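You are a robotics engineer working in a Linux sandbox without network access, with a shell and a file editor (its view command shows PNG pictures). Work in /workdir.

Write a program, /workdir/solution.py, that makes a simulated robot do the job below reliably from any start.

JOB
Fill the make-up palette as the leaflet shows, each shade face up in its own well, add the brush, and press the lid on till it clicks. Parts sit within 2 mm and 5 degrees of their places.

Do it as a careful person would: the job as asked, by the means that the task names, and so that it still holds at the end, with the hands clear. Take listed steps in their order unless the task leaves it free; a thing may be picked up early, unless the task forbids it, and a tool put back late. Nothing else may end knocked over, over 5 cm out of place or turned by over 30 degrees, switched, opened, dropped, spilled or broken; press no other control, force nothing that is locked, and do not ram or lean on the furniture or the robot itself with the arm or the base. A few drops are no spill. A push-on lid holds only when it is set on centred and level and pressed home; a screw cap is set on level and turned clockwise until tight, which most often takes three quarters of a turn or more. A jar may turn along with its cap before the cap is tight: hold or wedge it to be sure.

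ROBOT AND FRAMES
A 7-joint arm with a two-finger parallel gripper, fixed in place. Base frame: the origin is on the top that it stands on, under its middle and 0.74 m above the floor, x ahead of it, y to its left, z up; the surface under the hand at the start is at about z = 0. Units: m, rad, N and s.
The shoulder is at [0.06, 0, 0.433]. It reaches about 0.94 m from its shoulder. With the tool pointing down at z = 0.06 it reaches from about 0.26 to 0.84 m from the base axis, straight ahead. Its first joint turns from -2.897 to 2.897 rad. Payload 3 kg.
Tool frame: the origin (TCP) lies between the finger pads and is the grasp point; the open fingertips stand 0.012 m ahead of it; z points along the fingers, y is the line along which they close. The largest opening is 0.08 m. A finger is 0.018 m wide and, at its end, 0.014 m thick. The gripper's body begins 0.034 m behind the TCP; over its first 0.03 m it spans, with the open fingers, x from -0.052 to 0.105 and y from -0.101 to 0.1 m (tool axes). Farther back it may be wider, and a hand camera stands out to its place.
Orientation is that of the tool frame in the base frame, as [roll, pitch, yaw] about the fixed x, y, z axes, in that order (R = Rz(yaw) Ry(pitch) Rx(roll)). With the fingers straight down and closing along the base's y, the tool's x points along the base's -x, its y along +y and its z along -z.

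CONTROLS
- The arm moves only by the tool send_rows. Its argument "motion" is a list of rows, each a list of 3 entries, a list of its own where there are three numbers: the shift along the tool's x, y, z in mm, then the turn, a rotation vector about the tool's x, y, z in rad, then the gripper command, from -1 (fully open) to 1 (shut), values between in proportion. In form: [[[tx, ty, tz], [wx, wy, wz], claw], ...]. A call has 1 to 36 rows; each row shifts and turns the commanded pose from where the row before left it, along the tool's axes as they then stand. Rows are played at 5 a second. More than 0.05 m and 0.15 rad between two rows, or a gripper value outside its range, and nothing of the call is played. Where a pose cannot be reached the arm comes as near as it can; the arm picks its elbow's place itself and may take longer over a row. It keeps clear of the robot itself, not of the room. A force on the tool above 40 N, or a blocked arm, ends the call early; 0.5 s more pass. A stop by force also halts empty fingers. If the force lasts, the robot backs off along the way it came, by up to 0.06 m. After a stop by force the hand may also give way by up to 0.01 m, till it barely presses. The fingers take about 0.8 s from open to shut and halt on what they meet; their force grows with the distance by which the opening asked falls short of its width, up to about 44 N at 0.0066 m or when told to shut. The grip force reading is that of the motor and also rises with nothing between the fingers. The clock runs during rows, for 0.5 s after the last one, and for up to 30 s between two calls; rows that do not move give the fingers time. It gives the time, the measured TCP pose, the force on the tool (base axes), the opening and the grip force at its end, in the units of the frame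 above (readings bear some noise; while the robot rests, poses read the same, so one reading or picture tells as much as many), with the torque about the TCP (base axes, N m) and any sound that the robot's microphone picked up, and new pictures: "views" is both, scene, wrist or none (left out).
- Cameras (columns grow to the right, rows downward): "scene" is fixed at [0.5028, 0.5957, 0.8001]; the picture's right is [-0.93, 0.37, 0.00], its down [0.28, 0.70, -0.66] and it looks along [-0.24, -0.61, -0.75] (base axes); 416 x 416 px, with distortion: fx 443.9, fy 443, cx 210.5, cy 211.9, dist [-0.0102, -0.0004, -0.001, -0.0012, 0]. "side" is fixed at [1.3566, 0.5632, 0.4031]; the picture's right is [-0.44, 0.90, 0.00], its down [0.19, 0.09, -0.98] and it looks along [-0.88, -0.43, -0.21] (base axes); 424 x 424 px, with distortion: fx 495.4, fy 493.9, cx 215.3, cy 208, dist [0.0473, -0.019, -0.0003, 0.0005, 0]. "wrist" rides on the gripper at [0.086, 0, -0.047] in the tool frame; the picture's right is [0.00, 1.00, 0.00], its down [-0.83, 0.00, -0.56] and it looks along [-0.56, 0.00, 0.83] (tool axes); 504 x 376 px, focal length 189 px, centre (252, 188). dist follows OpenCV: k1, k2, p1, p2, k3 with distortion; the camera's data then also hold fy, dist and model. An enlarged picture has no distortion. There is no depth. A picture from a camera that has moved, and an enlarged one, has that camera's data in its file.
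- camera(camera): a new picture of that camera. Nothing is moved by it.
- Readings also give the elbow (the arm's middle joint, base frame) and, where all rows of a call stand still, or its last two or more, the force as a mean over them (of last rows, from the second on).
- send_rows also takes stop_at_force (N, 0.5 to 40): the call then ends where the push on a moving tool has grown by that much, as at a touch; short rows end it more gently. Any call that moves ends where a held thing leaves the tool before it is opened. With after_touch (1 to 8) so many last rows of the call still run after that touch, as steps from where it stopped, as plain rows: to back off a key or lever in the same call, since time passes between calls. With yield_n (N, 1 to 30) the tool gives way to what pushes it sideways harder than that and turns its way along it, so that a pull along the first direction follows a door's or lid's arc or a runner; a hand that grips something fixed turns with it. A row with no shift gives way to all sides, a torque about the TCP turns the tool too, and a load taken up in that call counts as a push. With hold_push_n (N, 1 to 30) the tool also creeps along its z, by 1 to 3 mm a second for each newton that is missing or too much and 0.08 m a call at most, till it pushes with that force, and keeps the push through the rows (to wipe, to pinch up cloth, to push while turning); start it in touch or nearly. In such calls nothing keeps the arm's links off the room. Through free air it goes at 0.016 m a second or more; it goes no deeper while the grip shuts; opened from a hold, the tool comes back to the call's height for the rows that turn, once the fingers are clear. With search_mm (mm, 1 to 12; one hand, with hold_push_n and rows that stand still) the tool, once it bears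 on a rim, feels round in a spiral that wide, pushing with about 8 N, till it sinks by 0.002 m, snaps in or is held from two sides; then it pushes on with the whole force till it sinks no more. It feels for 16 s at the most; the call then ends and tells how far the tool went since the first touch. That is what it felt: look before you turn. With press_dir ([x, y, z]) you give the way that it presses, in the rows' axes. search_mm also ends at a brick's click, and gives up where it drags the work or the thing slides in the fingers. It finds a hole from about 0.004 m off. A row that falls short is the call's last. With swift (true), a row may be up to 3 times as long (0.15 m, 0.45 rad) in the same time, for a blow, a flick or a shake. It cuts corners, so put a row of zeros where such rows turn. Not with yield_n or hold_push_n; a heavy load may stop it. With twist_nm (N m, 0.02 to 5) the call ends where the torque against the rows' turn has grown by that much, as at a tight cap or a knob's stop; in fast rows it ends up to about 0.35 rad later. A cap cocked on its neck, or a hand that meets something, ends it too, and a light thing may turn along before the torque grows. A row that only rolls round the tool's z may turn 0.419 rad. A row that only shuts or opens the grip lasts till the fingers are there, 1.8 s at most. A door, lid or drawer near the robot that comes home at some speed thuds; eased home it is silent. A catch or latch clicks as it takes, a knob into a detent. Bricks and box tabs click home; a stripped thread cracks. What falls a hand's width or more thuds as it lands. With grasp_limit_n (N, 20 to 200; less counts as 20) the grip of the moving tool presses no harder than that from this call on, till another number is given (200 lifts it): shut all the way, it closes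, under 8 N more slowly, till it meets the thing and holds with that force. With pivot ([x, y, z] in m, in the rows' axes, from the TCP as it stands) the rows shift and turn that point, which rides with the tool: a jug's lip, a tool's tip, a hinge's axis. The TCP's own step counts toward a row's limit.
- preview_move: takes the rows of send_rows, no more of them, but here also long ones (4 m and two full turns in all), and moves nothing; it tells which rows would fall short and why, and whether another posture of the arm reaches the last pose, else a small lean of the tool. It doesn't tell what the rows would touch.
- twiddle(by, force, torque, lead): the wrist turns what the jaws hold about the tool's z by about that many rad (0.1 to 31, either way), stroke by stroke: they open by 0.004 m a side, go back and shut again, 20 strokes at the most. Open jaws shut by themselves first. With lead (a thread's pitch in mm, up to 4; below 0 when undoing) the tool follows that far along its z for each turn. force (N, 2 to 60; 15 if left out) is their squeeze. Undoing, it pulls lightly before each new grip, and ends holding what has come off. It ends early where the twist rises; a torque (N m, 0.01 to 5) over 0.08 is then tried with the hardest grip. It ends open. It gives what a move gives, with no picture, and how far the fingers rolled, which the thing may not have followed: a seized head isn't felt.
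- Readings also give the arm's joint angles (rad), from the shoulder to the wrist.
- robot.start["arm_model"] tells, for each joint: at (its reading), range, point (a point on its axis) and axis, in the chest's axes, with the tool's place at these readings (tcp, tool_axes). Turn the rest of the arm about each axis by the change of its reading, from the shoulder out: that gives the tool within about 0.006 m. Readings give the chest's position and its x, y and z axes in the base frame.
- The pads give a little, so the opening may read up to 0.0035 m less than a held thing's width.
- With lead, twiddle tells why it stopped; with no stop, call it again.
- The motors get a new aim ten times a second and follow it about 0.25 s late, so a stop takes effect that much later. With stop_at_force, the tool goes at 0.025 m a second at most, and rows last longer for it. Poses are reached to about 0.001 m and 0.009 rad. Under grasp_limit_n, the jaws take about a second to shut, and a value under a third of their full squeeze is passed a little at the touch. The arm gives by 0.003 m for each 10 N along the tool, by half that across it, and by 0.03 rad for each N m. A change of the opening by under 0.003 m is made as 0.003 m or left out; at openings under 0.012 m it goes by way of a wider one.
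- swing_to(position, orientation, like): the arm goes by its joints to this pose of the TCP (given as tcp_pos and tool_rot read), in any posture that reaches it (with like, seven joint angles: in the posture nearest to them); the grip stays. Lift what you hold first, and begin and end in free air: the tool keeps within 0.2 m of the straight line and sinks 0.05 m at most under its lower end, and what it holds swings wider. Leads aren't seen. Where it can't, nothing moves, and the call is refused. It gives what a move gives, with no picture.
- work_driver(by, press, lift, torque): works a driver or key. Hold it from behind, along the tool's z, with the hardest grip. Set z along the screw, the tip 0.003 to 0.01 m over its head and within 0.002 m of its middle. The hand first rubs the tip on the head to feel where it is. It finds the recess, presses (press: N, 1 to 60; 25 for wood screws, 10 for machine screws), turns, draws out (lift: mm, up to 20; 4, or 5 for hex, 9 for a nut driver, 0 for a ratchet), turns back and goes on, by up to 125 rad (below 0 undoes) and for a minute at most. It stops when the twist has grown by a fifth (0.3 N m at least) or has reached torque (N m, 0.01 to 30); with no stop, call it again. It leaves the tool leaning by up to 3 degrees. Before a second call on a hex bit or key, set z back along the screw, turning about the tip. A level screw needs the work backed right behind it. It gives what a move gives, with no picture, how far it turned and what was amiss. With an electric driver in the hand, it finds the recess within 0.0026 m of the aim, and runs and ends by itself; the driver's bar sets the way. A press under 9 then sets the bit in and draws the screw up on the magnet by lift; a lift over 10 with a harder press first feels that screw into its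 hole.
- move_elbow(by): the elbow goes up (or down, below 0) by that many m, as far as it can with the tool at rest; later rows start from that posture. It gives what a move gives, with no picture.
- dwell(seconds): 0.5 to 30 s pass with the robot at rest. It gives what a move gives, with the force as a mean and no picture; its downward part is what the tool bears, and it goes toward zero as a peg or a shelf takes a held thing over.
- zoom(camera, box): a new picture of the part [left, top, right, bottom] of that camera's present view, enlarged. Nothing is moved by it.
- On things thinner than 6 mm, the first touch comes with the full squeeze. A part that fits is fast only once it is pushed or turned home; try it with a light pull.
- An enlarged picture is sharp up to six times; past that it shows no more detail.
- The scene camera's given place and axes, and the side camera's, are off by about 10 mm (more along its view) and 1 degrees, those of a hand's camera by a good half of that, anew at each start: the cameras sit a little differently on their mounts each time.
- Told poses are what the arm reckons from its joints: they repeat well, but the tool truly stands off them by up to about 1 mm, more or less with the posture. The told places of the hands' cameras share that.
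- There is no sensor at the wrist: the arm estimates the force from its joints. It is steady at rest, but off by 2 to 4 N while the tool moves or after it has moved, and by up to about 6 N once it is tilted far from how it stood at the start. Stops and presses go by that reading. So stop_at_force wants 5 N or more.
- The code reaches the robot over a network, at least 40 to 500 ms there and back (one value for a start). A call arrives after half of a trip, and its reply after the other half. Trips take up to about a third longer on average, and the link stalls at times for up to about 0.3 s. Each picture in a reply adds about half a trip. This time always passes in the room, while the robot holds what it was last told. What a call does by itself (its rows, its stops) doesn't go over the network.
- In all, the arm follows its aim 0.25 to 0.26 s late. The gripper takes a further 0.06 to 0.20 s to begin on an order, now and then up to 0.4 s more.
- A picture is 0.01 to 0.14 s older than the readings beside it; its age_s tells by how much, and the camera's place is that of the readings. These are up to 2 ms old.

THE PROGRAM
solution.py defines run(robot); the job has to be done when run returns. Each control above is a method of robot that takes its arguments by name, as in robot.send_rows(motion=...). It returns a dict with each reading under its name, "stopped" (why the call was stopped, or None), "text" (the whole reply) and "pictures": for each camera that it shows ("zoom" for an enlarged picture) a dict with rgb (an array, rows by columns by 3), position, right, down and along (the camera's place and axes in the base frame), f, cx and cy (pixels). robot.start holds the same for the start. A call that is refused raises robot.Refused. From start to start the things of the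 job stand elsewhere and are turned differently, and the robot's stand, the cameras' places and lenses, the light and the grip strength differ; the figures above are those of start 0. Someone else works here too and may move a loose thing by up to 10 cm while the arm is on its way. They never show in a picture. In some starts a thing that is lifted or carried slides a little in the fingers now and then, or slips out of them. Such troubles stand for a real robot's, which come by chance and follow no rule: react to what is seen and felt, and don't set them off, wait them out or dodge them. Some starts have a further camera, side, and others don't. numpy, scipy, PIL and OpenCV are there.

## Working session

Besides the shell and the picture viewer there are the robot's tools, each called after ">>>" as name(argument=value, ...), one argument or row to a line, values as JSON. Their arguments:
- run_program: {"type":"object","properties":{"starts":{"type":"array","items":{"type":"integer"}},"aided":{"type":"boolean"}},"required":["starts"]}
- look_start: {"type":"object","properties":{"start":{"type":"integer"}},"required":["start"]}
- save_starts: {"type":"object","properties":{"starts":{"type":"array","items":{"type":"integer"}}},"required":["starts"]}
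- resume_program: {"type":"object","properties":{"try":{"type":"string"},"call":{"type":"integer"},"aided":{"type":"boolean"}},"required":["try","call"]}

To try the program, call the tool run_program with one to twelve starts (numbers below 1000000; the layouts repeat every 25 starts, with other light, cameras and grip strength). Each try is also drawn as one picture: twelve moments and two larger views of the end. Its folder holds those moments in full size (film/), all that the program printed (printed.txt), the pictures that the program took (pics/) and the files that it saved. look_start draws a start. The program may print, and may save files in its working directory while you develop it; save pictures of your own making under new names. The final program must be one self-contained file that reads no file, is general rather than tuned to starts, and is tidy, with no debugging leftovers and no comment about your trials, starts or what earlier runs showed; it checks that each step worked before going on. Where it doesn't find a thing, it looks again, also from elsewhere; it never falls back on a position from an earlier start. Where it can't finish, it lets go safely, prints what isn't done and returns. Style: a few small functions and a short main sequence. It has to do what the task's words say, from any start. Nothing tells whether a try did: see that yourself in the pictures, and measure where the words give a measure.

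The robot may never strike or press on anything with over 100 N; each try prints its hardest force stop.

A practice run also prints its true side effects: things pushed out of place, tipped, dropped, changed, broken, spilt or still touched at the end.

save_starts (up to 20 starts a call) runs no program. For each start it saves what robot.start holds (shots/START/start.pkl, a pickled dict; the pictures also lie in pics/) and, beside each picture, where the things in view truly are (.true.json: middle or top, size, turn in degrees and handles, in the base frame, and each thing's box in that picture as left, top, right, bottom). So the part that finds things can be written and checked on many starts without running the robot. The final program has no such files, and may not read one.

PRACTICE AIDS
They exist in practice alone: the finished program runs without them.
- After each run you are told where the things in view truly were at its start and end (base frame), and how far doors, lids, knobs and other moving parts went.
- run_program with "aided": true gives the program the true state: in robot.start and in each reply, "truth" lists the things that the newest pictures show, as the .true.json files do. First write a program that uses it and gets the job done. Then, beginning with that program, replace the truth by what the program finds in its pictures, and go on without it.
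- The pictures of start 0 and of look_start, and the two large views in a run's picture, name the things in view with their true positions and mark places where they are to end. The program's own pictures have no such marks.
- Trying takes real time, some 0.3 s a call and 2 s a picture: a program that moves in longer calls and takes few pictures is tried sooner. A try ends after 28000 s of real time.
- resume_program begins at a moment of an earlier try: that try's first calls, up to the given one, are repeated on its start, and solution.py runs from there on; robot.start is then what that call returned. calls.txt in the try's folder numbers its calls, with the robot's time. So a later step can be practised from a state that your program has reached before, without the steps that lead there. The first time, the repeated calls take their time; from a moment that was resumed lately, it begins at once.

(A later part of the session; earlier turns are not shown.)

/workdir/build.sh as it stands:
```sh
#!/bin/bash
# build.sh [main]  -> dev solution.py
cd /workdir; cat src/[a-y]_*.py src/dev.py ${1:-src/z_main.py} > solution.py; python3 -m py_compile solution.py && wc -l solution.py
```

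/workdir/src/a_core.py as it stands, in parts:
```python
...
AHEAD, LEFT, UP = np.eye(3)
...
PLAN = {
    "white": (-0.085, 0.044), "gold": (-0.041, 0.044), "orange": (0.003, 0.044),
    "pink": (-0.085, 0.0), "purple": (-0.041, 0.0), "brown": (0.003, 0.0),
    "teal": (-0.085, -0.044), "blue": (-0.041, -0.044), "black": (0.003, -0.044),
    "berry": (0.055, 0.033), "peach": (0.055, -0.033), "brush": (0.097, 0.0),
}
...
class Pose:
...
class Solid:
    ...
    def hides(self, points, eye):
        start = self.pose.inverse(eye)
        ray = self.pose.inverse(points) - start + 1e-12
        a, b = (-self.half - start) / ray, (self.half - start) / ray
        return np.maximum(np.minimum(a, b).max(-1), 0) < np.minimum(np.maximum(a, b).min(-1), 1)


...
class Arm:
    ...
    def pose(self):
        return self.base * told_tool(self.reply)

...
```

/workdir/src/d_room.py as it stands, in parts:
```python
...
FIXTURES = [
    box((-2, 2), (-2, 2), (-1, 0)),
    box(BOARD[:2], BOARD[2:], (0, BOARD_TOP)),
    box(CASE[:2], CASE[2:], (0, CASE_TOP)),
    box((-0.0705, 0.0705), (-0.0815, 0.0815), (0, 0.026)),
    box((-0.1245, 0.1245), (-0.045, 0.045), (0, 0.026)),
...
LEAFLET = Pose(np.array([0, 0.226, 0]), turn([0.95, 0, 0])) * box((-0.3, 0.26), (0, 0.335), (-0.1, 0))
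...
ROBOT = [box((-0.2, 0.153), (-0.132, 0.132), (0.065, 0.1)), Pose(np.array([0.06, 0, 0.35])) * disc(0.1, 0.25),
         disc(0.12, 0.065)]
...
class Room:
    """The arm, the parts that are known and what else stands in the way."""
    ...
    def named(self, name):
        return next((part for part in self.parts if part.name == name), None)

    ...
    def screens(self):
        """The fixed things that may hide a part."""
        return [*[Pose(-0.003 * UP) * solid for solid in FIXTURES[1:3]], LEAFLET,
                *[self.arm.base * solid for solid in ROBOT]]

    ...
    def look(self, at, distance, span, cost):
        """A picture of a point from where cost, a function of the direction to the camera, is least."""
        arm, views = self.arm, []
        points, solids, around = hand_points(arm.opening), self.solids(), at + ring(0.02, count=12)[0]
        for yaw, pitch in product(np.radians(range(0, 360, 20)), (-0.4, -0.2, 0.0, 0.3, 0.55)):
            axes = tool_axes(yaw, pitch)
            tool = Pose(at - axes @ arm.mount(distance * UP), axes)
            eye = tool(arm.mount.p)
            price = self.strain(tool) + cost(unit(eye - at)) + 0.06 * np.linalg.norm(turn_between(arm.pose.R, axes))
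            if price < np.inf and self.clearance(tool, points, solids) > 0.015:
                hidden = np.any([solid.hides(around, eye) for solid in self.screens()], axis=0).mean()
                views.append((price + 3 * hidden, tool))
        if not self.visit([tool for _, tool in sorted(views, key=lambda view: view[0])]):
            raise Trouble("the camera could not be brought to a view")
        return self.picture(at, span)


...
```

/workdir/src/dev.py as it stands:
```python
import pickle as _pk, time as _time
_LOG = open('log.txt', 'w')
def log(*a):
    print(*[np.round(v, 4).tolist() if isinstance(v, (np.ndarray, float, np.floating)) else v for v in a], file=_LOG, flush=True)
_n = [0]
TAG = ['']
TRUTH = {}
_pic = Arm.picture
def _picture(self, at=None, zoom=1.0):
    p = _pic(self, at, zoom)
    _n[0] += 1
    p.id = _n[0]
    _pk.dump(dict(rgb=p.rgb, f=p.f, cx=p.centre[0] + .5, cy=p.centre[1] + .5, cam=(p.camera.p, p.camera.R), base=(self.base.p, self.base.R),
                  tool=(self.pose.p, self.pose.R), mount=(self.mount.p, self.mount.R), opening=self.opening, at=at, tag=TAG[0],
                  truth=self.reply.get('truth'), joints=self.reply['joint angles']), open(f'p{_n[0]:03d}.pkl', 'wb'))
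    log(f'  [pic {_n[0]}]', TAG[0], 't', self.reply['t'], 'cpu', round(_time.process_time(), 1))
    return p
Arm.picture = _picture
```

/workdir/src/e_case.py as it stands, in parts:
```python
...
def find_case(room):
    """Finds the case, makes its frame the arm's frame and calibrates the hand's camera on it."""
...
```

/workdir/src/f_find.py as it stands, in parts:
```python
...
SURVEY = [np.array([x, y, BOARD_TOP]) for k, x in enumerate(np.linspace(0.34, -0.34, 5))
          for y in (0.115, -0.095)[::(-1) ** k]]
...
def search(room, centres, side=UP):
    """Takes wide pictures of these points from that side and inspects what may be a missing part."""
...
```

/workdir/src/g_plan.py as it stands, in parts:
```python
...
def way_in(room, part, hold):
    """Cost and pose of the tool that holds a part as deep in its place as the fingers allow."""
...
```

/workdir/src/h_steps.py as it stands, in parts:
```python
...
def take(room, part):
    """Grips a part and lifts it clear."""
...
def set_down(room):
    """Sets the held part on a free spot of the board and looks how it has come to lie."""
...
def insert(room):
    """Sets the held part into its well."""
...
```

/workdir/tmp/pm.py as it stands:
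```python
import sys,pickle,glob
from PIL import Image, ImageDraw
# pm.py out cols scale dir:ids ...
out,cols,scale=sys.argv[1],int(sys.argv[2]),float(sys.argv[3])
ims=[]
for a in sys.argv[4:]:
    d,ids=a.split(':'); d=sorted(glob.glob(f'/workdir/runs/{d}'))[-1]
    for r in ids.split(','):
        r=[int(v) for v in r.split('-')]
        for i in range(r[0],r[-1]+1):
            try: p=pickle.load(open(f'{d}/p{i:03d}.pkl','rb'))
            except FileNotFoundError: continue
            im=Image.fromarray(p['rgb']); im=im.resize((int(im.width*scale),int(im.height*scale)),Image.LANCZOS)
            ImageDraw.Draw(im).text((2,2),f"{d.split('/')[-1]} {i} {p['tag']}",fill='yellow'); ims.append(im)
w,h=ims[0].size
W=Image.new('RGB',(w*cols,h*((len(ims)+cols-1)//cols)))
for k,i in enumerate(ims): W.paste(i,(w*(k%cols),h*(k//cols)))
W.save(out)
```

View /workdir/start0/pics/000_scene.png

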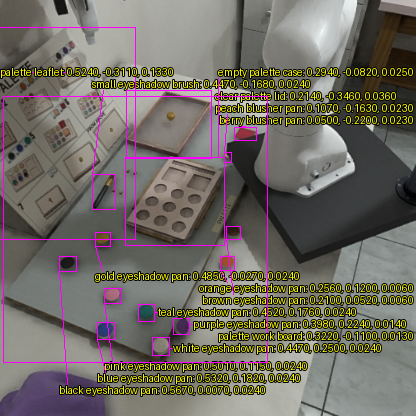

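```bash
cd /workdir; python3 - <<'E'
import re
s=open('src/d_room.py').read()
s=s.replace('''        return [*[Pose(-0.003 * UP) * solid for solid in FIXTURES[1:3]], LEAFLET,
                *[self.arm.base * solid for solid in ROBOT]]''','''        return [Pose(-0.003 * UP) * FIXTURES[1], LEAFLET, *[self.arm.base * solid for solid in ROBOT]]''')
s=s.replace('''hidden = np.any([solid.hides(around, eye) for solid in self.screens()], axis=0).mean()''','''hidden = np.any([solid.hides(around, eye) for solid in screens], axis=0).mean()''')
s=s.replace('''        for yaw, pitch in product(np.radians(range(0, 360, 20)), (-0.4''','''        screens = [*self.screens(), Pose(-0.003 * UP) * FIXTURES[2]]
        for yaw, pitch in product(np.radians(range(0, 360, 20)), (-0.4''')
open('src/d_room.py','w').write(s)
E
cat runs/011_start1/log.txt | grep -v visit | head -150; python3 tmp/tab.py 2>/dev/null | head -40
```

```text
  [pic 1]  t 4.2 cpu 0.3
spot 0.7771999835968018 [0.398, -0.273, 0.032] 3.1416
  [pic 2]  t 8.3 cpu 1.7
  [pic 3]  t 11.2 cpu 1.8
  [pic 4]  t 14.0 cpu 1.8
  [pic 5]  t 24.1 cpu 1.9
view 0.8486999869346619 0.9525 [-0.0007, -0.0018, 0.0309]
view 0.8248999714851379 0.9398 [-0.0046, -0.0028, 0.0311]
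view 0.8253999948501587 0.9352 [-0.0059, -0.0074, 0.0314]
view 0.8830999732017517 0.9521 [-0.0013, -0.0103, 0.0313]
calib [1.1956, 1.2674, 1.2726]
  [pic 6] search t 28.7 cpu 3.3
  [pic 7] search t 30.7 cpu 3.3
  [pic 8] search t 33.7 cpu 3.3
  [pic 9] search t 36.0 cpu 3.4
  [pic 10] search t 37.8 cpu 3.4
  [pic 11] search t 39.8 cpu 3.5
  [pic 12] search t 41.7 cpu 3.5
  [pic 13] search t 43.7 cpu 3.6
  [pic 14] search t 51.8 cpu 3.6
  [pic 15] search t 54.0 cpu 3.7
 spot 0.6665999889373779 [0.248, 0.133, 0.046]
  [pic 16] search t 61.5 cpu 6.2
  inspect lid [0.248, 0.133, 0.046] -> [0.2439, 0.1309, 0.0485] 1.0008 0.5698
   shade lid [0.1339000016450882, -0.6420000195503235, -0.3276999890804291]
  [pic 17] search t 67.5 cpu 6.4
     2nd [0.2427, 0.1301, 0.0455] 0.8246 0.5795
   shade lid [0.13330000638961792, -0.6409000158309937, -0.3287000060081482]
FOUND lid [0.2427, 0.1301, 0.046] 0.0 179.9377
 spot 0.7771000266075134 [-0.1088, 0.1462, 0.024]
  [pic 18] search t 75.1 cpu 10.2
  inspect brush [-0.1088, 0.1462, 0.024] -> [-0.1099, 0.145, 0.0239] 4.4219 0.7903
   shade brush [0.1509000062942505, -0.675599992275238, -0.4787999987602234]
  [pic 19] search t 82.3 cpu 10.4
     2nd [-0.109, 0.1457, 0.0239] 4.3096 0.7946
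   shade brush [0.14100000262260437, -0.6297000050544739, -0.48910000920295715]
FOUND brush [-0.109, 0.1457, 0.024] 0.0001 -47.3347
 spot 0.8835999965667725 [0.1904, -0.0746, 0.023]
  [pic 20] search t 89.6 cpu 14.1
  inspect berry [0.1904, -0.0746, 0.023] -> [0.1905, -0.0746, 0.0242] 2.1928 0.6826
   shade peach [0.20419999957084656, -0.19539999961853027, -0.2985000014305115]
  [pic 21] search t 98.2 cpu 14.2
     2nd [0.1897, -0.0746, 0.0232] 0.2584 0.6288
   shade peach [0.20509999990463257, -0.19460000097751617, -0.2987000048160553]
FOUND peach [0.1897, -0.0746, 0.023] 0.0 1.4254
 spot 0.8222000002861023 [0.272, -0.0746, 0.023]
   elbow [0.384, 0.4, -0.773, 2.92, 1.81, 0.286, -0.424] [0.2461, 0.013, 0.701]
     -> [0.204, 0.349, -0.623, 2.909, 1.819, 0.209, -0.471] [0.2371, -0.0121, 0.7069] 99.7
  [pic 22] search t 101.5 cpu 14.5
  inspect berry [0.272, -0.0746, 0.023] -> [0.2698, -0.0753, 0.0234] 1.9861 0.7873
   shade berry [0.9373999834060669, 0.21649999916553497, -1.3652000427246094]
   elbow [-0.133, 0.333, -0.876, 2.951, 1.18, 0.497, -0.443] [0.2039, -0.0829, 0.714]
     -> [-0.754, 0.197, -0.356, 2.99, 0.881, 0.323, -0.248] [0.1411, -0.1152, 0.7281] 103.5
  [pic 23] search t 110.1 cpu 14.7
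     2nd [0.2702, -0.0753, 0.0237] 0.4128 0.6505
   shade berry [0.9395999908447266, 0.21879999339580536, -1.3694000244140625]
FOUND berry [0.2702, -0.0753, 0.023] 0.0 -1.7462
 spot 0.8876000046730042 [-0.0932, -0.1142, 0.018]
   elbow [-2.107, 0.592, 1.021, 3.033, 1.176, -0.543, -3.339] [0.0119, -0.218, 0.671]
     -> [-2.103, 0.588, 1.021, 3.032, 1.185, -0.538, -3.341] [0.0128, -0.2179, 0.6721] 113.2
  [pic 24] search t 117.4 cpu 16.8
  inspect white [-0.0932, -0.1142, 0.018] -> [-0.0943, -0.1155, 0.0224] 0.4403 0.8586
   shade orange [0.5595999956130981, -0.5733000040054321, -0.8673999905586243]
FOUND orange [-0.0943, -0.1155, 0.024] 0.0 94.0252
 spot 0.885699987411499 [-0.2348, 0.1594, 0.018]
  [pic 25] search t 120.8 cpu 17.1
  inspect white [-0.2348, 0.1594, 0.018] -> [-0.232, 0.157, 0.0224] 0.1843 0.9008
   shade white [-0.061000000685453415, 0.029100000858306885, -1.5808000564575195]
   dark -1.0946999788284302
FOUND black [-0.232, 0.157, 0.024] 0.0 -33.3477
 spot 0.866100013256073 [-0.2896, -0.011, 0.018]
  [pic 26] search t 123.3 cpu 17.3
  inspect white [-0.2896, -0.011, 0.018] -> [-0.2942, -0.0072, 0.0223] 0.2488 0.8064
   shade blue [-0.38280001282691956, 0.6323999762535095, -1.1605000495910645]
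FOUND blue [-0.2942, -0.0072, 0.024] 0.0 34.8642
 spot 0.8472999930381775 [-0.2024, 0.091, 0.018]
  [pic 27] search t 125.7 cpu 17.5
  inspect white [-0.2024, 0.091, 0.018] -> [-0.2014, 0.0904, 0.0221] 0.3102 0.8569
   shade gold [0.147599995136261, -0.840499997138977, -0.5734999775886536]
FOUND gold [-0.2014, 0.0904, 0.024] 0.0 55.8033
 spot 0.8468000292778015 [-0.0692, -0.1658, 0.018]
  [pic 28] search t 128.7 cpu 17.7
  inspect white [-0.0692, -0.1658, 0.018] -> [-0.0673, -0.1691, 0.0049] 0.2661 0.8815
   shade teal [-1.016800045967102, 0.04039999842643738, -0.44350001215934753]
  [pic 29] search t 132.8 cpu 17.9
     2nd [-0.0674, -0.1691, 0.0049] 0.0995 0.8185
   shade teal [-1.019700050354004, 0.03610000014305115, -0.46299999952316284]
FOUND teal [-0.0674, -0.1691, 0.006] 0.0 -30.7768
 spot 0.8163999915122986 [-0.2612, -0.1466, 0.018]
  [pic 30] search t 136.2 cpu 18.2
  inspect white [-0.2612, -0.1466, 0.018] -> [-0.2634, -0.1485, 0.0067] 1.9354 0.5735
   shade white [-0.031599998474121094, -0.03139999881386757, -0.3264999985694885]
   dark 0.398499995470047
  [pic 31] search t 140.3 cpu 18.5
     2nd [-0.2642, -0.1484, 0.005] 6.6084 0.2502
 spot 0.800000011920929 [-0.3292, 0.1582, 0.018]
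  [pic 32] search t 144.4 cpu 19.0
  inspect white [-0.3292, 0.1582, 0.018] -> [-0.3289, 0.1562, 0.0229] 0.6207 0.883
   shade pink [0.4138000011444092, 0.17800000309944153, -0.7408000230789185]
  [pic 33] search t 150.0 cpu 19.2
     2nd [-0.3291, 0.1559, 0.0231] 0.0674 0.7745
   shade pink [0.4090999960899353, 0.17970000207424164, -0.7369999885559082]
FOUND pink [-0.3291, 0.1559, 0.024] 0.0 107.6152
 spot 0.7555999755859375 [-0.2132, -0.0134, 0.018]
  [pic 34] search t 152.6 cpu 19.6
  inspect white [-0.2132, -0.0134, 0.018] -> [-0.2115, -0.0162, 0.0221] 0.5067 0.8131
   shade purple [0.3431999981403351, 0.645799994468689, -1.2045999765396118]
FOUND purple [-0.2115, -0.0162, 0.024] 0.0 -9.4066
 spot 0.6955999732017517 [-0.1748, -0.143, 0.018]
  [pic 35] search t 154.9 cpu 19.8
  inspect white [-0.1748, -0.143, 0.018] -> [-0.1758, -0.1423, 0.0119] 42.9893 0.8843
   shade brown [0.25290000438690186, -0.1873999983072281, -1.281999945640564]
  [pic 36] search t 160.8 cpu 20.1
     2nd [-0.1751, -0.1424, 0.0128] 42.9083 0.7831
   shade brown [0.2529999911785126, -0.186599999666214, -1.2832000255584717]
FOUND brown [-0.1751, -0.1424, 0.0128] 42.9083 -90.41
 spot 0.5751000046730042 [-0.044, -0.1214, 0.018]
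  [pic 37] search t 163.2 cpu 20.6
  inspect white [-0.044, -0.1214, 0.018] -> [-0.0455, -0.1131, 0.0376] 78.8731 0.4795
   shade white [-0.05169999971985817, -0.07289999723434448, -0.25209999084472656]
   dark 0.01640000008046627
  [pic 38] search t 170.4 cpu 20.9
     2nd [-0.0458, -0.1192, 0.0141] 82.3488 0.1349
 spot 0.5299999713897705 [-0.0192, -0.1214, 0.018]
   elbow [0.574, 0.567, -0.735, 2.532, 1.154, 0.403, -0.15] [0.276, 0.074, 0.667]
     -> [0.049, 0.408, -0.29, 2.602, 0.642, 0.185, 0.197] [0.259, -0.014, 0.6921] 172.5
  [pic 39] search t 173.6 cpu 21.4
  inspect white [-0.0192, -0.1214, 0.018] -> [-0.0103, -0.1289, 0.0282] 62.1622 0.4848
   shade white [-0.005400000140070915, -0.09290000051259995, -0.31279999017715454]
   dark -0.0013000000035390258
  [pic 40] search t 178.3 cpu 21.7
     2nd [-0.0062, -0.1205, 0.019] 61.6086 0.2997
 spot 0.5271999835968018 [0.0084, -0.1202, 0.018]
  [pic 41] search t 179.7 cpu 22.2
  inspect white [0.0084, -0.1202, 0.018] -> [0.0071, -0.1161, 0.026] 63.2156 0.5423
   shade white [-0.05220000073313713, -0.06719999760389328, -0.3158000111579895]
   dark 0.003599999938160181
  [pic 42] search t 184.1 cpu 22.5
     2nd [0.0112, -0.1108, 0.037] 64.7804 0.1764
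  [pic 43] search t 190.0 cpu 23.1
   elbow [-0.38, -0.126, -0.976, 2.747, -0.223, 0.471, 1.99] [0.0401, -0.0661, 0.752]
     -> [-0.38, -0.129, -0.976, 2.749, -0.223, 0.471, 1.988] [0.0398, -0.0649, 0.752] 191.0
  [pic 44] search t 196.1 cpu 23.1
  [pic 45] search t 207.5 cpu 23.2
  [pic 46] search t 219.0 cpu 23.3
   elbow [-2.065, 0.079, 1.129, 2.611, -0.147, 0.508, 1.984] [0.097, -0.0878, 0.7449]
     -> [-2.065, 0.079, 1.129, 2.611, -0.148, 0.508, 1.983] [0.097, -0.0878, 0.7449] 220.1
  [pic 47] search t 221.5 cpu 23.3
   elbow [-2.03, 0.424, 1.166, 2.363, -0.157, 0.616, 1.674] [0.057, -0.1769, 0.7081]
     -> [-1.833, 0.295, 0.981, 2.367, 0.099, 0.609, 1.491] [0.091, -0.149, 0.7221] 222.9
0 case [0.294, -0.082, 0.025] -135.0 robot in board [ 0.15 -0.31] 16
     lid(243,90,36,y0,t0,r0.41) leaf(-1,285,133,y0,t0,r0.61) brus(-47,129,24,y7,t11,r0.48) pan(270,-115,23,y-2,t0,r0.23) pan(190,-115,23,y1,t0,r0.19)
     purple(-290,-183,14) r0.46 t43; brown(-35,-194,6) r0.22 t0;
1 case [0.4, -0.266, 0.025] 180.0 robot in board [ 0.4  -0.31] 16
     lid(243,90,36,y0,t0,r0.43) leaf(-0,285,133,y0,t0,r0.71) brus(-109,105,24,y-47,t0,r0.65) pan(270,-115,23,y-2,t0,r0.23) pan(190,-115,23,y1,t0,r0.28)
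     pink(-329,116,24) r0.84 t0; brown(-175,-183,14) r0.59 t43; black(-232,117,24) r0.76 t0;
2 case [0.266, 0.2, 0.025] -90.0 robot in board [ 0.2  -0.31] 16
     lid(243,90,36,y0,t0,r0.40) leaf(0,285,133,y0,t0,r0.62) brus(-108,145,24,y-164,t0,r0.55) pan(357,-35,23,y24,t0,r0.31) pan(190,-115,23,y1,t0,r0.19)
     brown(-376,-100,14) r0.61 t50; teal(-336,-180,15) r0.55 t52; black(-374,31,15) r0.67 t56;
3 case [0.294, -0.082, 0.025] -135.0 robot in board [ 0.15 -0.31] 16
     lid(243,90,36,y0,t0,r0.41) MISSING palette leaflet brus(-187,-30,24,y176,t0,r0.44) pan(270,-115,23,y-2,t0,r0.23) pan(190,-115,23,y1,t0,r0.19)
     orange(-83,-217,6) r0.25 t0;
4 case [0.4, -0.266, 0.025] 180.0 robot in board [ 0.4  -0.31] 16
     lid(291,40,36,y16,t0,r0.36) leaf(-0,285,133,y0,t0,r0.71) brus(-100,119,24,y166,t0,r0.66) pan(270,-115,23,y-2,t0,r0.23) pan(190,-115,23,y1,t0,r0.28)
     pink(-345,4,24) r0.81 t0; brown(-374,-136,15) r0.79 t58; teal(-296,-180,15) r0.71 t53;
5 case [0.4, -0.266, 0.025] 180.0 robot in board [ 0.4  -0.31] 15
     lid(243,90,36,y0,t0,r0.43) MISSING palette leaflet brus(-122,115,24,y102,t0,r0.67) pan(270,-115,23,y-2,t0,r0.23) pan(374,-49,18,y-90,t38,r0.26)
     white(-35,-185,15) r0.45 t90; orange(-363,-39,24) r0.81 t0; pink(-385,44,6) r0.86 t0; teal(-386,-145,6) r0.80 t0;
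6 case [0.259, -0.117, 0.025] -135.0 robot in board [ 0.1  -0.31] 16
     lid(243,90,36,y0,t0,r0.42) leaf(33,292,133,y0,t0,r0.60) brus(-71,157,24,y168,t0,r0.49) pan(270,-115,23,y-2,t0,r0.26) pan(191,-115,23,y1,t0,r0.21)
     orange(-86,-166,24) r0.23 t0;
7 case [0.259, -0.117, 0.025] -135.0 robot in board [ 0.1  -0.31] 16
     lid(298,67,36,y-3,t0,r0.42) leaf(-77,294,133,y0,t0,r0.63) brus(-66,79,24,y-7,t0,r0.42) pan(270,-115,23,y-2,t0,r0.26) pan(191,-115,23,y1,t0,r0.21)
     purple(-235,-179,15) r0.36 t56; brown(-376,-156,15) r0.50 t90; blue(-76,-201,6) r0.21 t0; black(-375,91,14) r0.62 t49;
8 case [0.365, -0.011, 0.025] -135.0 robot in board [ 0.25 -0.31] 14
     lid(243,90,36,y0,t0,r0.40) MISSING palette leaflet brus(-88,122,24,y70,t0,r0.55) pan(346,-41,23,y94,t0,r0.28) pan(190,-114,23,y1,t0,r0.20)
    
9 case [0.294, -0.082, 0.025] -135.0 robot in board [ 0.15 -0.31] 16
     lid(288,76,36,y167,t0,r0.41) leaf(-1,285,133,y0,t0,r0.61) brus(-137,131,24,y144,t0,r0.52) pan(270,-115,23,y-2,t0,r0.23) pan(190,-115,23,y1,t0,r0.19)
     white(-157,-205,5) r0.32 t177; purple(-86,-198,5) r0.26 t177;
10 case [0.33, -0.047, 0.025] -135.0 robot in board [ 0.2  -0.31] 15
     lid(243,89,36,y0,t0,r0.40) MISSING palette leaflet brus(-77,111,24,y-130,t0,r0.50) pan(270,-115,23,y-2,t0,r0.20) pan(9,-161,23,y-180,t0,r0.24)
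     brown(-204,-183,14) r0.42 t46;
11 case [0.266, 0.4, 0.025] -90.0 robot in board [ 0.4  -0.31] 14
     lid(243,90,36,y0,t0,r0.43) MISSING palette leaflet brus(-77,118,24,y-111,t0,r0.64) pan(348,-37,23,y-71,t0,r0.27) pan(190,-115,23,y1,t0,r0.28)
     white(-376,-56,14) r0.82 t49; pink(-262,141,24) r0.80 t0; purple(-342,-207,5) r0.75 t177; black(-289,79,24) r0.79 t0;
12 case [0.266, 0.4, 0.025] -90.0 robot in board [ 0.4  -0.31] 15
     lid(243,90,36,y0,t0,r0.43) MISSING palette leaflet brus(-48,138,24,y-22,t101,r0.63) pan(-40,-176,21,y-23,t33,r0.46) pan(374,-60,18,y90,t38,r0.25)
     white(-376,-127,14) r0.80 t48; pink(-316,-4,24) r0.78 t0; purple(-331,-54,24) r0.77 t0; black(-244,126,24) r0.78 t0;
13 case [0.365, -0.011, 0.025] -135.0 robot in board [ 0.25 -0.31] 16
```

```bash
cd /workdir; cat > tmp/main2.py <<'E'

def run(robot):
    room = Room(robot)
    find_case(room)
    TAG[0]='search'
    search(room, SURVEY)
    for name in PLAN:
        for attempt in range(3):
            part = room.named(name) or room.named(None)
            if not part: break
            log('==', name, part.name); TAG[0]=name
            try:
                take(room, part)
                if way_in(room, room.held, room.held.pose)[1]:
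                    insert(room); break
                set_down(room)
            except Trouble as why:
                print(name, why); log('TROUBLE', why)
                if room.held: return
    _pk.dump((room.arm.base, room.arm.mount_error, room.case_colour, [(p.name, p.pose.p, p.pose.R, p.placed) for p in room.parts]).__repr__(), open('state.pkl', 'wb'))
E
./build.sh tmp/main2.py
```

```text
1317 solution.py
```

>>> run_program(
  starts=[8],
)

```text
start 8: the program ran to its end; ended at 473 s after 371 calls; force stops 0; side effects: none; picture: runs/013_start8/film.png
truly, at the start (base frame, m): white eyeshadow pan middle [0.488, 0.334, 0.006], turned -91.0 degrees; gold eyeshadow pan middle [0.561, 0.05, 0.024], turned 167.0 degrees; orange eyeshadow pan middle [0.46, 0.144, 0.024], turned 42.0 degrees; pink eyeshadow pan middle [0.652, 0.021, 0.024], turned 45.0 degrees; purple eyeshadow pan middle [0.552, 0.268, 0.024], turned 9.0 degrees; brown eyeshadow pan middle [0.442, 0.292, 0.006], turned -3.0 degrees; teal eyeshadow pan middle [0.316, 0.122, 0.024], turned -104.0 degrees; blue eyeshadow pan middle [0.338, 0.177, 0.006], turned 175.0 degrees; black eyeshadow pan middle [0.562, 0.152, 0.024], turned 8.0 degrees; berry blusher pan middle [0.12, -0.255, 0.023], turned -41.0 degrees; peach blusher pan middle [0.178, -0.093, 0.023], turned -134.0 degrees; small eyeshadow brush middle [0.542, -0.063, 0.024], turned -65.0 degrees; clear palette lid middle [0.285, -0.275, 0.036], turned -135.0 degrees; empty palette case middle [0.365, -0.011, 0.025], turned -135.0 degrees
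truly, at the end (base frame, m): white eyeshadow pan middle [0.455, 0.017, 0.033], turned -157.0 degrees; gold eyeshadow pan middle [0.425, -0.013, 0.033], turned 160.0 degrees; orange eyeshadow pan middle [0.393, -0.044, 0.033], turned 11.0 degrees; pink eyeshadow pan middle [0.424, 0.049, 0.033], turned 40.0 degrees; purple eyeshadow pan middle [0.393, 0.019, 0.033], turned 18.0 degrees; brown eyeshadow pan middle [0.362, -0.013, 0.033], turned -102.0 degrees; teal eyeshadow pan middle [0.393, 0.081, 0.033], turned -94.0 degrees; blue eyeshadow pan middle [0.362, 0.049, 0.033], turned 139.0 degrees; black eyeshadow pan middle [0.331, 0.019, 0.033], turned 33.0 degrees; berry blusher pan middle [0.348, -0.073, 0.032], turned 45.0 degrees; peach blusher pan middle [0.301, -0.026, 0.032], turned -45.0 degrees; small eyeshadow brush middle [0.295, -0.08, 0.033], turned -45.0 degrees; clear palette lid middle [0.285, -0.275, 0.036], turned -135.0 degrees; empty palette case middle [0.364, -0.011, 0.025], turned -135.0 degrees; palette work board middle [0.393, -0.039, 0.013], turned -135.0 degrees; palette leaflet middle [0.595, -0.241, 0.133], turned -135.0 degrees
```

```bash
cd /workdir; sed -n '/^== white/,$p' runs/013_start8/log.txt | grep -v -e visit -e '\[pic' | cut -c1-220 | head -150
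```

```text
== white white
  plan white cost 0.2724 slant 0.0 hold [0.0, 0.0, 11.0] lean 0.0 open 0.044 free 5.0
   pregrasp [0.7659, 0.4263, -0.0] [-0.0, -0.0, -0.0] 0.4767
   at grip None [0.407, 0.3435, 0.2002] [0.0006, -0.0, 0.0023] [-0.8, 0.1, 0.6]
   shut 0.0283 20.4 0.03 [-0.8, 0.1, 0.6] [0.4417, 0.2497, 0.2002]
   in hand [-1.8352, 0.8256, 3.0876] [-0.0114, -0.0113, 0.0002] 0.5158
   wells [0.411, -0.5058, 0.1296] [-0.0, 0.0, -0.0012] 0.6045
   above [-0.2336, -0.1332, 13.2704] [0.0056, -0.007, -0.0037]
   above [-0.3745, -0.4163, 6.3704] [-0.0006, 0.004, 0.0043] [-0.2, -0.4, 0.0]
   in None [0.8962, 0.7174, 0.0704] [-1.2, 1.2, 0.1] None bottom -3.5002
   opened 0.0353 [-1.2, 1.2, 0.2]
   seated [-1.7934, 0.066, -3.813] 2.1062 0.2759
== gold gold
  plan gold cost 0.2677 slant 0.0 hold [0.0, 0.0, 11.0] lean 0.0 open 0.044 free 5.0
   pregrasp [0.8694, 0.2012, -0.0] [0.0, -0.0, -0.0] 0.5886
   at grip None [-0.2715, 0.1648, 0.5006] [0.0036, 0.0, -0.0004] [0.7, -0.4, 1.5]
   shut 0.0288 20.5 0.03 [-1.1, -0.8, 0.1] [-0.4327, 0.2868, 0.5989]
   in hand [-1.293, 0.2984, 2.2648] [0.0038, -0.0215, 0.0003] 0.6771
   wells [0.8946, 0.2819, 0.2962] [-0.0, 0.0, -0.0005] 0.6572
   above [0.4576, -0.1829, 13.7038] [0.0016, -0.002, -0.0025]
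   above [-0.6029, -0.2556, 5.9038] [0.0016, -0.002, -0.0015] [-0.3, 1.0, 2.5]
   in None [-0.2508, 0.5229, 0.3038] [-0.1, 0.8, 0.4] None bottom -3.401
   opened 0.0348 [-0.1, 0.8, 0.9]
   seated [0.793, 0.4271, 0.9267] 0.353 0.6529
== orange orange
  plan orange cost 0.2679 slant 0.0 hold [0.0, 0.0, 11.0] lean 0.0 open 0.044 free 5.0
   pregrasp [0.7371, 0.7025, -0.0] [-0.0, -0.0, -0.0] 0.566
   at grip None [0.1351, 0.096, 0.6006] [0.0056, -0.0, 0.0006] [-0.2, 1.2, 2.1]
   shut 0.0286 22.7 0.03 [0.3, 1.4, 2.2] [0.1748, 0.1878, 0.6011]
   in hand [-1.7339, 0.6137, 2.1508] [-0.0016, -0.0158, -0.0001] 0.7775
   wells [1.0071, -0.0733, 0.5885] [-0.0, 0.0, 0.001] 0.7067
   above [-0.548, -0.2504, 13.6115] [-0.0036, 0.004, -0.0004]
   above [0.0888, -0.4613, 5.7115] [0.0056, 0.0, -0.0024] [-0.5, 0.4, 1.0]
   in None [-0.3371, 0.3864, 0.3115] [-1.0, 0.7, 2.2] None bottom -3.1999
   opened 0.0346 [0.1, 0.8, 1.0]
   seated [0.8825, -0.7089, 0.957] 0.2963 0.6974
== pink pink
  plan pink cost 0.2801 slant 0.0 hold [0.0, 0.0, 11.0] lean 0.0 open 0.044 free 5.0
   pregrasp [0.8654, 0.8333, -0.0] [-0.0, -0.0, 0.0] 0.5777
   at grip None [0.0481, -0.1276, 0.0002] [-0.0016, 0.0, 0.0028] [-0.4, 0.1, 0.7]
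   shut 0.0288 20.5 0.03 [-0.3, -0.1, 0.8] [0.0492, -0.0273, 0.1001]
   in hand [-1.677, 0.6508, 2.1398] [0.0034, -0.0101, 0.0002] 0.6452
   wells [0.9919, 0.0094, 0.5172] [0.0, -0.0, -0.0017] 0.6194
   above [-0.2725, 0.5648, 13.9828] [-0.0016, 0.002, -0.0014]
   above [-0.0581, -0.6369, 6.4828] [-0.0016, 0.002, -0.0014] [-1.6, 0.9, 1.2]
   in None [-0.4142, 0.706, -0.0172] [-2.6, 0.7, 0.6] None bottom -3.0003
   opened 0.0348 [-0.9, 1.6, 0.6]
   seated [0.8509, -0.3772, 0.7254] 0.6021 0.6572
== purple purple
  plan purple cost 0.274 slant 0.0 hold [0.0, 0.0, 11.0] lean 0.0 open 0.044 free 5.0
   pregrasp [0.5942, 0.2785, -0.0] [-0.0, -0.0, -0.0] 0.541
   at grip None [0.2667, -0.0622, -0.2009] [-0.0026, 0.004, -0.0003] [-0.3, 0.2, 1.2]
   shut 0.0288 20.0 0.03 [-0.3, 0.2, 1.4] [0.2671, -0.0621, -0.1008]
   in hand [-0.6726, 0.5499, 1.0837] [0.0032, 0.0032, 0.0] 0.6832
   wells [0.9293, 0.0192, 0.5672] [0.0, -0.0, -0.0034] 0.608
   above [-0.8026, 0.0308, 13.9328] [0.0016, -0.0, 0.0013]
   above [0.0469, -0.5333, 5.8328] [0.0016, 0.0, -0.0067] [-0.8, 0.5, 2.2]
   in None [-0.1661, -0.0387, -0.0672] [-0.7, 0.1, 1.1] None bottom -2.7978
   opened 0.0348 [-1.2, -0.3, 0.2]
   seated [0.3278, -0.8158, 0.9524] 0.4092 0.72
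== brown brown
  plan brown cost 0.2773 slant 0.0 hold [0.0, 0.0, 11.0] lean 0.0 open 0.044 free 5.0
   pregrasp [0.1603, 0.8523, -0.0] [0.0, -0.0, 0.0] 0.5209
   at grip None [-0.2315, -0.1814, -0.6992] [-0.0016, 0.002, -0.001] [0.2, 0.9, 1.7]
   shut 0.0286 20.2 0.03 [0.8, 0.1, 0.7] [-0.3792, -0.4191, 0.5014]
   in hand [-1.0254, 0.2151, 3.0] [0.0033, -0.0103, 0.0001] 0.862
   wells [0.84, -0.4138, 0.1848] [0.0, 0.0, -0.0032] 0.6492
   above [-0.2092, -0.1444, 13.8152] [-0.0006, 0.003, 0.0054]
   above [0.214, 0.4221, 6.0152] [-0.0086, -0.0, -0.0056] [0.3, 0.6, 1.5]
   in None [-0.2105, 0.5627, 0.1152] [-0.3, 0.7, 1.7] None bottom -2.5012
   opened 0.0346 [-0.3, 1.0, 1.6]
   seated [0.5839, -0.4799, 0.6671] 0.4575 0.6395
== teal teal
  plan teal cost 0.2725 slant 0.0 hold [0.0, 0.0, 11.0] lean 0.0 open 0.044 free 5.0
   pregrasp [1.0098, 0.6731, -0.0] [-0.0, 0.0, 0.0] 0.3889
   at grip None [-0.4294, -0.1471, 0.2] [-0.0056, -0.002, -0.0012] [-0.7, -0.2, 1.7]
   shut 0.0286 20.2 0.03 [-0.9, -0.2, 1.7] [-0.4294, -0.1467, 0.2003]
   in hand [-1.9054, 0.6645, 1.533] [0.0018, -0.0088, 0.0001] 0.7209
   wells [1.2651, -0.5941, 0.837] [-0.0, 0.0, -0.0045] 0.6909
   above [0.1276, -0.4269, 13.863] [-0.0016, 0.005, -0.0046]
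   above [-0.2279, 0.6331, 6.663] [0.0016, -0.0, 0.0034] [-1.2, 0.9, 1.0]
   in None [0.2683, -0.0023, -0.537] [-0.7, 0.0, 3.0] None bottom -3.3998
   opened 0.0346 [-1.5, 1.1, 2.9]
   seated [1.0519, -1.4377, 0.7989] 0.3886 0.729
== blue blue
  plan blue cost 0.2799 slant 0.0 hold [0.0, 0.0, 11.0] lean 0.0 open 0.044 free 5.0
   pregrasp [0.4804, 0.7604, -0.0] [0.0, 0.0, 0.0] 0.6596
   at grip None [-0.4397, 0.5998, -0.0021] [-0.0036, 0.0, 0.0041] [-0.5, 2.0, 1.9]
   shut 0.0286 22.7 0.03 [-0.6, 2.0, 2.2] [-0.5616, 0.412, -0.1015]
   in hand [-1.2678, 0.8989, 1.0286] [0.0018, -0.0073, 0.0001] 0.7073
   wells [0.9841, -0.6796, 1.0585] [-0.0, 0.0, 0.0001] 0.7195
   above [0.1319, -0.6478, 14.0415] [0.0036, 0.004, 0.0018]
   above [-0.6468, -0.1543, 5.7415] [0.0036, 0.002, 0.0018] [-0.8, 1.5, 2.2]
   in None [0.2712, 0.4838, -0.2585] [-0.8, 1.2, 1.2] None bottom -2.6985
   opened 0.0346 [-0.9, 1.1, 1.4]
   seated [-1.034, -2.2681, -3.1895] 3.6257 0.2857
== black black
  plan black cost 0.2737 slant 0.0 hold [0.0, 0.0, 11.0] lean 0.0 open 0.044 free 5.0
   pregrasp [0.9662, 0.6353, -0.0] [-0.0, -0.0, -0.0] 0.5149
   at grip None [0.7621, 0.0337, -0.3003] [-0.0076, 0.0, 0.0022] [-0.7, 0.9, 1.7]
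   shut 0.0283 20.9 0.03 [-0.8, 0.6, 2.0] [0.6747, 0.084, -0.1006]
   in hand [-1.9317, 0.774, 1.984] [0.0009, -0.0094, 0.0002] 0.7547
   wells [1.637, -0.2001, 0.8869] [-0.0, 0.0, 0.0005] 0.737
   above [0.1509, 0.4996, 13.6131] [0.0016, 0.0, -0.0026]
   above [0.3639, 0.005, 5.8131] [0.0016, -0.002, -0.0026] [-1.3, -0.2, 1.7]
   in None [-0.7677, 0.1443, 0.5131] [0.3, -0.4, 1.5] None bottom -1.8029
   opened 0.0346 [-0.3, 0.8, 1.0]
   seated [0.3587, -1.273, 0.8291] 0.3346 0.6984
== berry berry
  plan berry cost 0.4208 slant 0.0 hold [0.0, 0.0, 12.0] lean 0.0 open 0.06 free 5.0
   pregrasp [-0.3245, 0.7035, 0.0] [-0.0, -0.0, 0.0016] 0.5933
   at grip None [0.7459, 0.3788, 0.1013] [-0.0004, -0.002, -0.0003] [-0.8, 2.1, 2.8]
   shut 0.0451 20.4 0.046 [-1.0, 2.3, 2.5] [0.8216, 0.3134, 0.1015]
   in hand [3.5131, -0.6101, -2.9584] [0.001, 0.013, -0.0053] 0.6055
   wells [0.2434, -1.072, -0.4737] [-0.0, 0.0, -0.0028] 0.7361
   above [-0.1123, -0.2818, 13.4737] [0.0036, -0.004, 0.0028]
   above [-0.4668, 0.2125, 6.2737] [-0.0056, -0.0, -0.0081] [-0.6, -0.1, 1.7]
   in None [0.0981, 0.6378, -0.3263] [-1.3, 0.7, 3.2] None bottom -4.4027
   opened 0.0509 [-1.3, 1.0, 3.5]
   seated [0.7131, -0.5782, 2.8082] 0.3855 0.7963
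== peach peach
  plan peach cost 2.7903 slant 50.0 hold [-7.0, 0.0, 11.0] lean 50.0 open 0.06 free 2.8251
   pregrasp [-0.4483, -0.071, 0.0] [0.0, -0.0, 0.0056] 0.7057
   at grip None [0.4318, -0.7201, -0.4737] [0.0089, 0.0037, -0.0028] [0.6, 0.1, 0.3]
   shut 0.0456 20.2 0.046 [0.9, 0.0, 0.5] [0.4783, -0.7897, -0.419]
   down None [-0.2952, -0.0827, 0.1375] 5.0 [-2.3, 0.2, 2.3]
   opened 0.0605 [-1.9, 0.5, 1.6]
  inspect berry [-0.2816, -0.0158, 0.0251] -> [-0.2808, -0.0165, 0.0253] 2.0636 0.8643
   shade peach [0.16269999742507935, -0.15569999814033508, 0.020099999383091927]
     2nd [-0.2819, -0.0167, 0.0232] 0.3269 0.6788
   shade peach [0.16200000047683716, -0.15610000491142273, 0.020899999886751175]
FOUND peach [-0.2819, -0.0167, 0.023] 0.0 29.9494
== peach peach
  plan peach cost 0.4912 slant 0.0 hold [0.0, 0.0, 12.0] lean 0.0 open 0.06 free 5.0
   pregrasp [-0.2378, -0.3676, 0.0] [0.0, 0.0, -0.0031] 0.6254
   at grip None [0.1842, 0.2843, 0.0992] [-0.0016, 0.002, -0.0066] [-0.1, 1.4, 2.3]
   shut 0.0451 20.1 0.046 [-0.4, 1.7, 2.1] [0.1995, -0.0314, 0.1996]
   in hand [1.0873, 0.2641, -0.5056] [0.0049, -0.0108, -0.0064] 0.5646
   wells [0.1491, -1.3481, -1.0515] [0.0, 0.0, 0.0005] 0.9512
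   above [-0.2642, 0.6906, 14.6515] [0.0036, 0.0, -0.0004]
   above [0.726, 0.551, 5.8515] [-0.0056, 0.002, 0.0015] [1.1, -0.2, 1.4]
   in None [0.2306, 0.7622, -0.1485] [1.9, 0.7, 1.6] None bottom -4.7991
   opened 0.0509 [-0.6, 1.6, 0.7]
   seated [0.0897, -1.0418, 1.6448] 0.9933 0.7841
== brush brush
  plan brush cost 0.7421 slant 0.0 hold [0.0, 0.0, 10.0] lean 0.0001 open 0.026 free 4.0
   pregrasp [-1.2002, 0.4472, -0.0] [0.0, 0.0, -0.0074] 0.6933
   at grip None [-0.003, 0.2991, 0.0989] [-0.0036, -0.005, -0.0022] [-1.0, 1.2, 2.8]
   shut 0.0108 22.0 0.012 [-1.0, 1.3, 2.9] [-0.0025, 0.2988, -0.0011]
   in hand [0.3088, -0.7222, 0.4112] [-0.002, -0.0258, -0.0069] 0.8221
```

View /workdir/runs/013_start8/film.png

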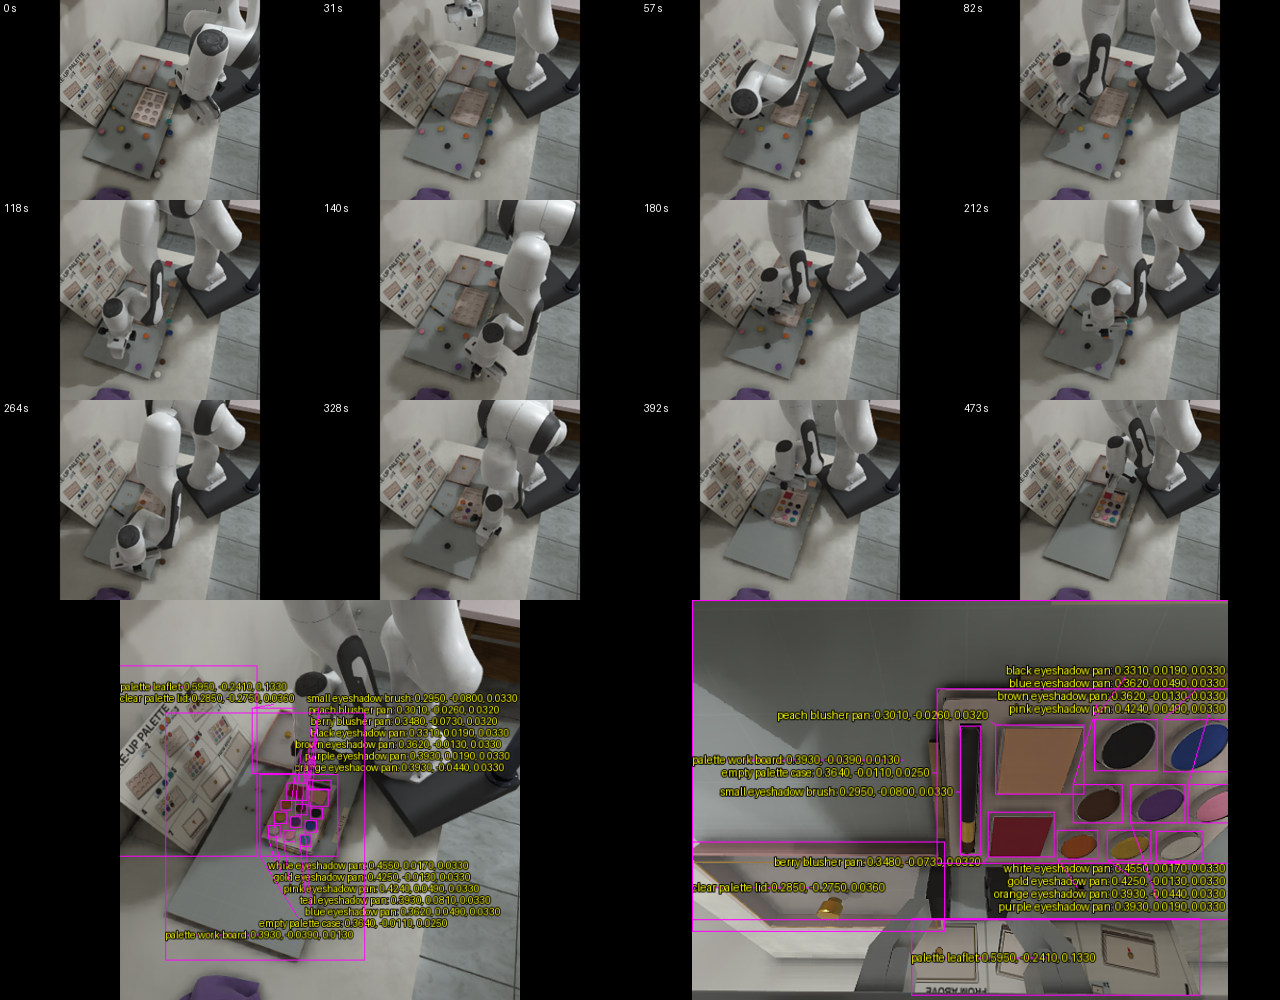

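```bash
cd /workdir; tail -22 runs/013_start8/log.txt | cut -c1-200; grep -n -e 'pic.* after' -e 'pic.* above' -e 'pic.* hover' -e 'pic.* shut' runs/013_start8/log.txt | awk '{print $3,$4}' | tr '\n' ' '; ls runs/013_start8 | head -5; tail -5 runs/013_start8/calls.txt | cut -c1-200
```

```text
   opened 0.0509 [-0.6, 1.6, 0.7]
  [pic 96] after t 448.6 cpu 40.5
   seated [0.0897, -1.0418, 1.6448] 0.9933 0.7841
== brush brush
  plan brush cost 0.7421 slant 0.0 hold [0.0, 0.0, 10.0] lean 0.0001 open 0.026 free 4.0
   visit [-0.0894, 0.1613, 0.094] ok
  [pic 97] brush t 455.8 cpu 41.5
   pregrasp [-1.2002, 0.4472, -0.0] [0.0, 0.0, -0.0074] 0.6933
   at grip None [-0.003, 0.2991, 0.0989] [-0.0036, -0.005, -0.0022] [-1.0, 1.2, 2.8]
   shut 0.0108 22.0 0.012 [-1.0, 1.3, 2.9] [-0.0025, 0.2988, -0.0011]
  [pic 98] shut t 461.3 cpu 41.6
   visit [0.097, -0.0001, 0.0755] ok
  [pic 99] hover t 465.8 cpu 41.6
   in hand [0.3088, -0.7222, 0.4112] [-0.002, -0.0258, -0.0069] 0.8221
   wells [0.913, 0.1689, -1.7147] [0.0, 0.0, -0.0027] 0.8967
   above [-0.7127, -0.5999, 13.6147] [-0.0016, 0.003, -0.0007]
   above [-0.5025, 0.4612, 6.2147] [0.0036, -0.007, -0.0007] [-0.8, 0.9, 1.8]
  [pic 100] above t 468.1 cpu 41.7
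   in None [0.2059, -0.2446, 0.7147] [-0.2, -0.5, 1.1] None bottom -3.5983
   opened 0.0168 [0.0, -0.6, 1.2]
  [pic 101] after t 472.7 cpu 41.7
   seated [0.6622, 0.3817, 0.6797] 1.1471 0.729
39] shut 40] hover 41] above 42] after 44] shut 45] hover 46] above 47] after 49] shut 50] hover 51] above 52] after 54] shut 55] hover 56] above 57] after 59] shut 60] hover 61] above 62] after 64] shut 65] hover 66] above 67] after 69] shut 70] hover 71] above 72] after 74] shut 75] hover 76] above 77] after 79] shut 80] hover 81] above 82] after 84] shut 85] hover 86] above 87] after 89] shut 90] shut 91] shut 93] shut 94] hover 95] above 96] after 98] shut 99] hover 100] above 101] after calls.txt
film
film.png
log.txt
p001.pkl
367 468.2 s zoom
368 469.8 s send_rows
369 471.0 s send_rows
370 472.7 s send_rows
371 472.8 s zoom
```

```bash
cd /workdir; python3 tmp/pm.py tmp/m.png 4 0.75 013_start8:38-42,43-47,83-87,99-101
```

```text
(no output)
```

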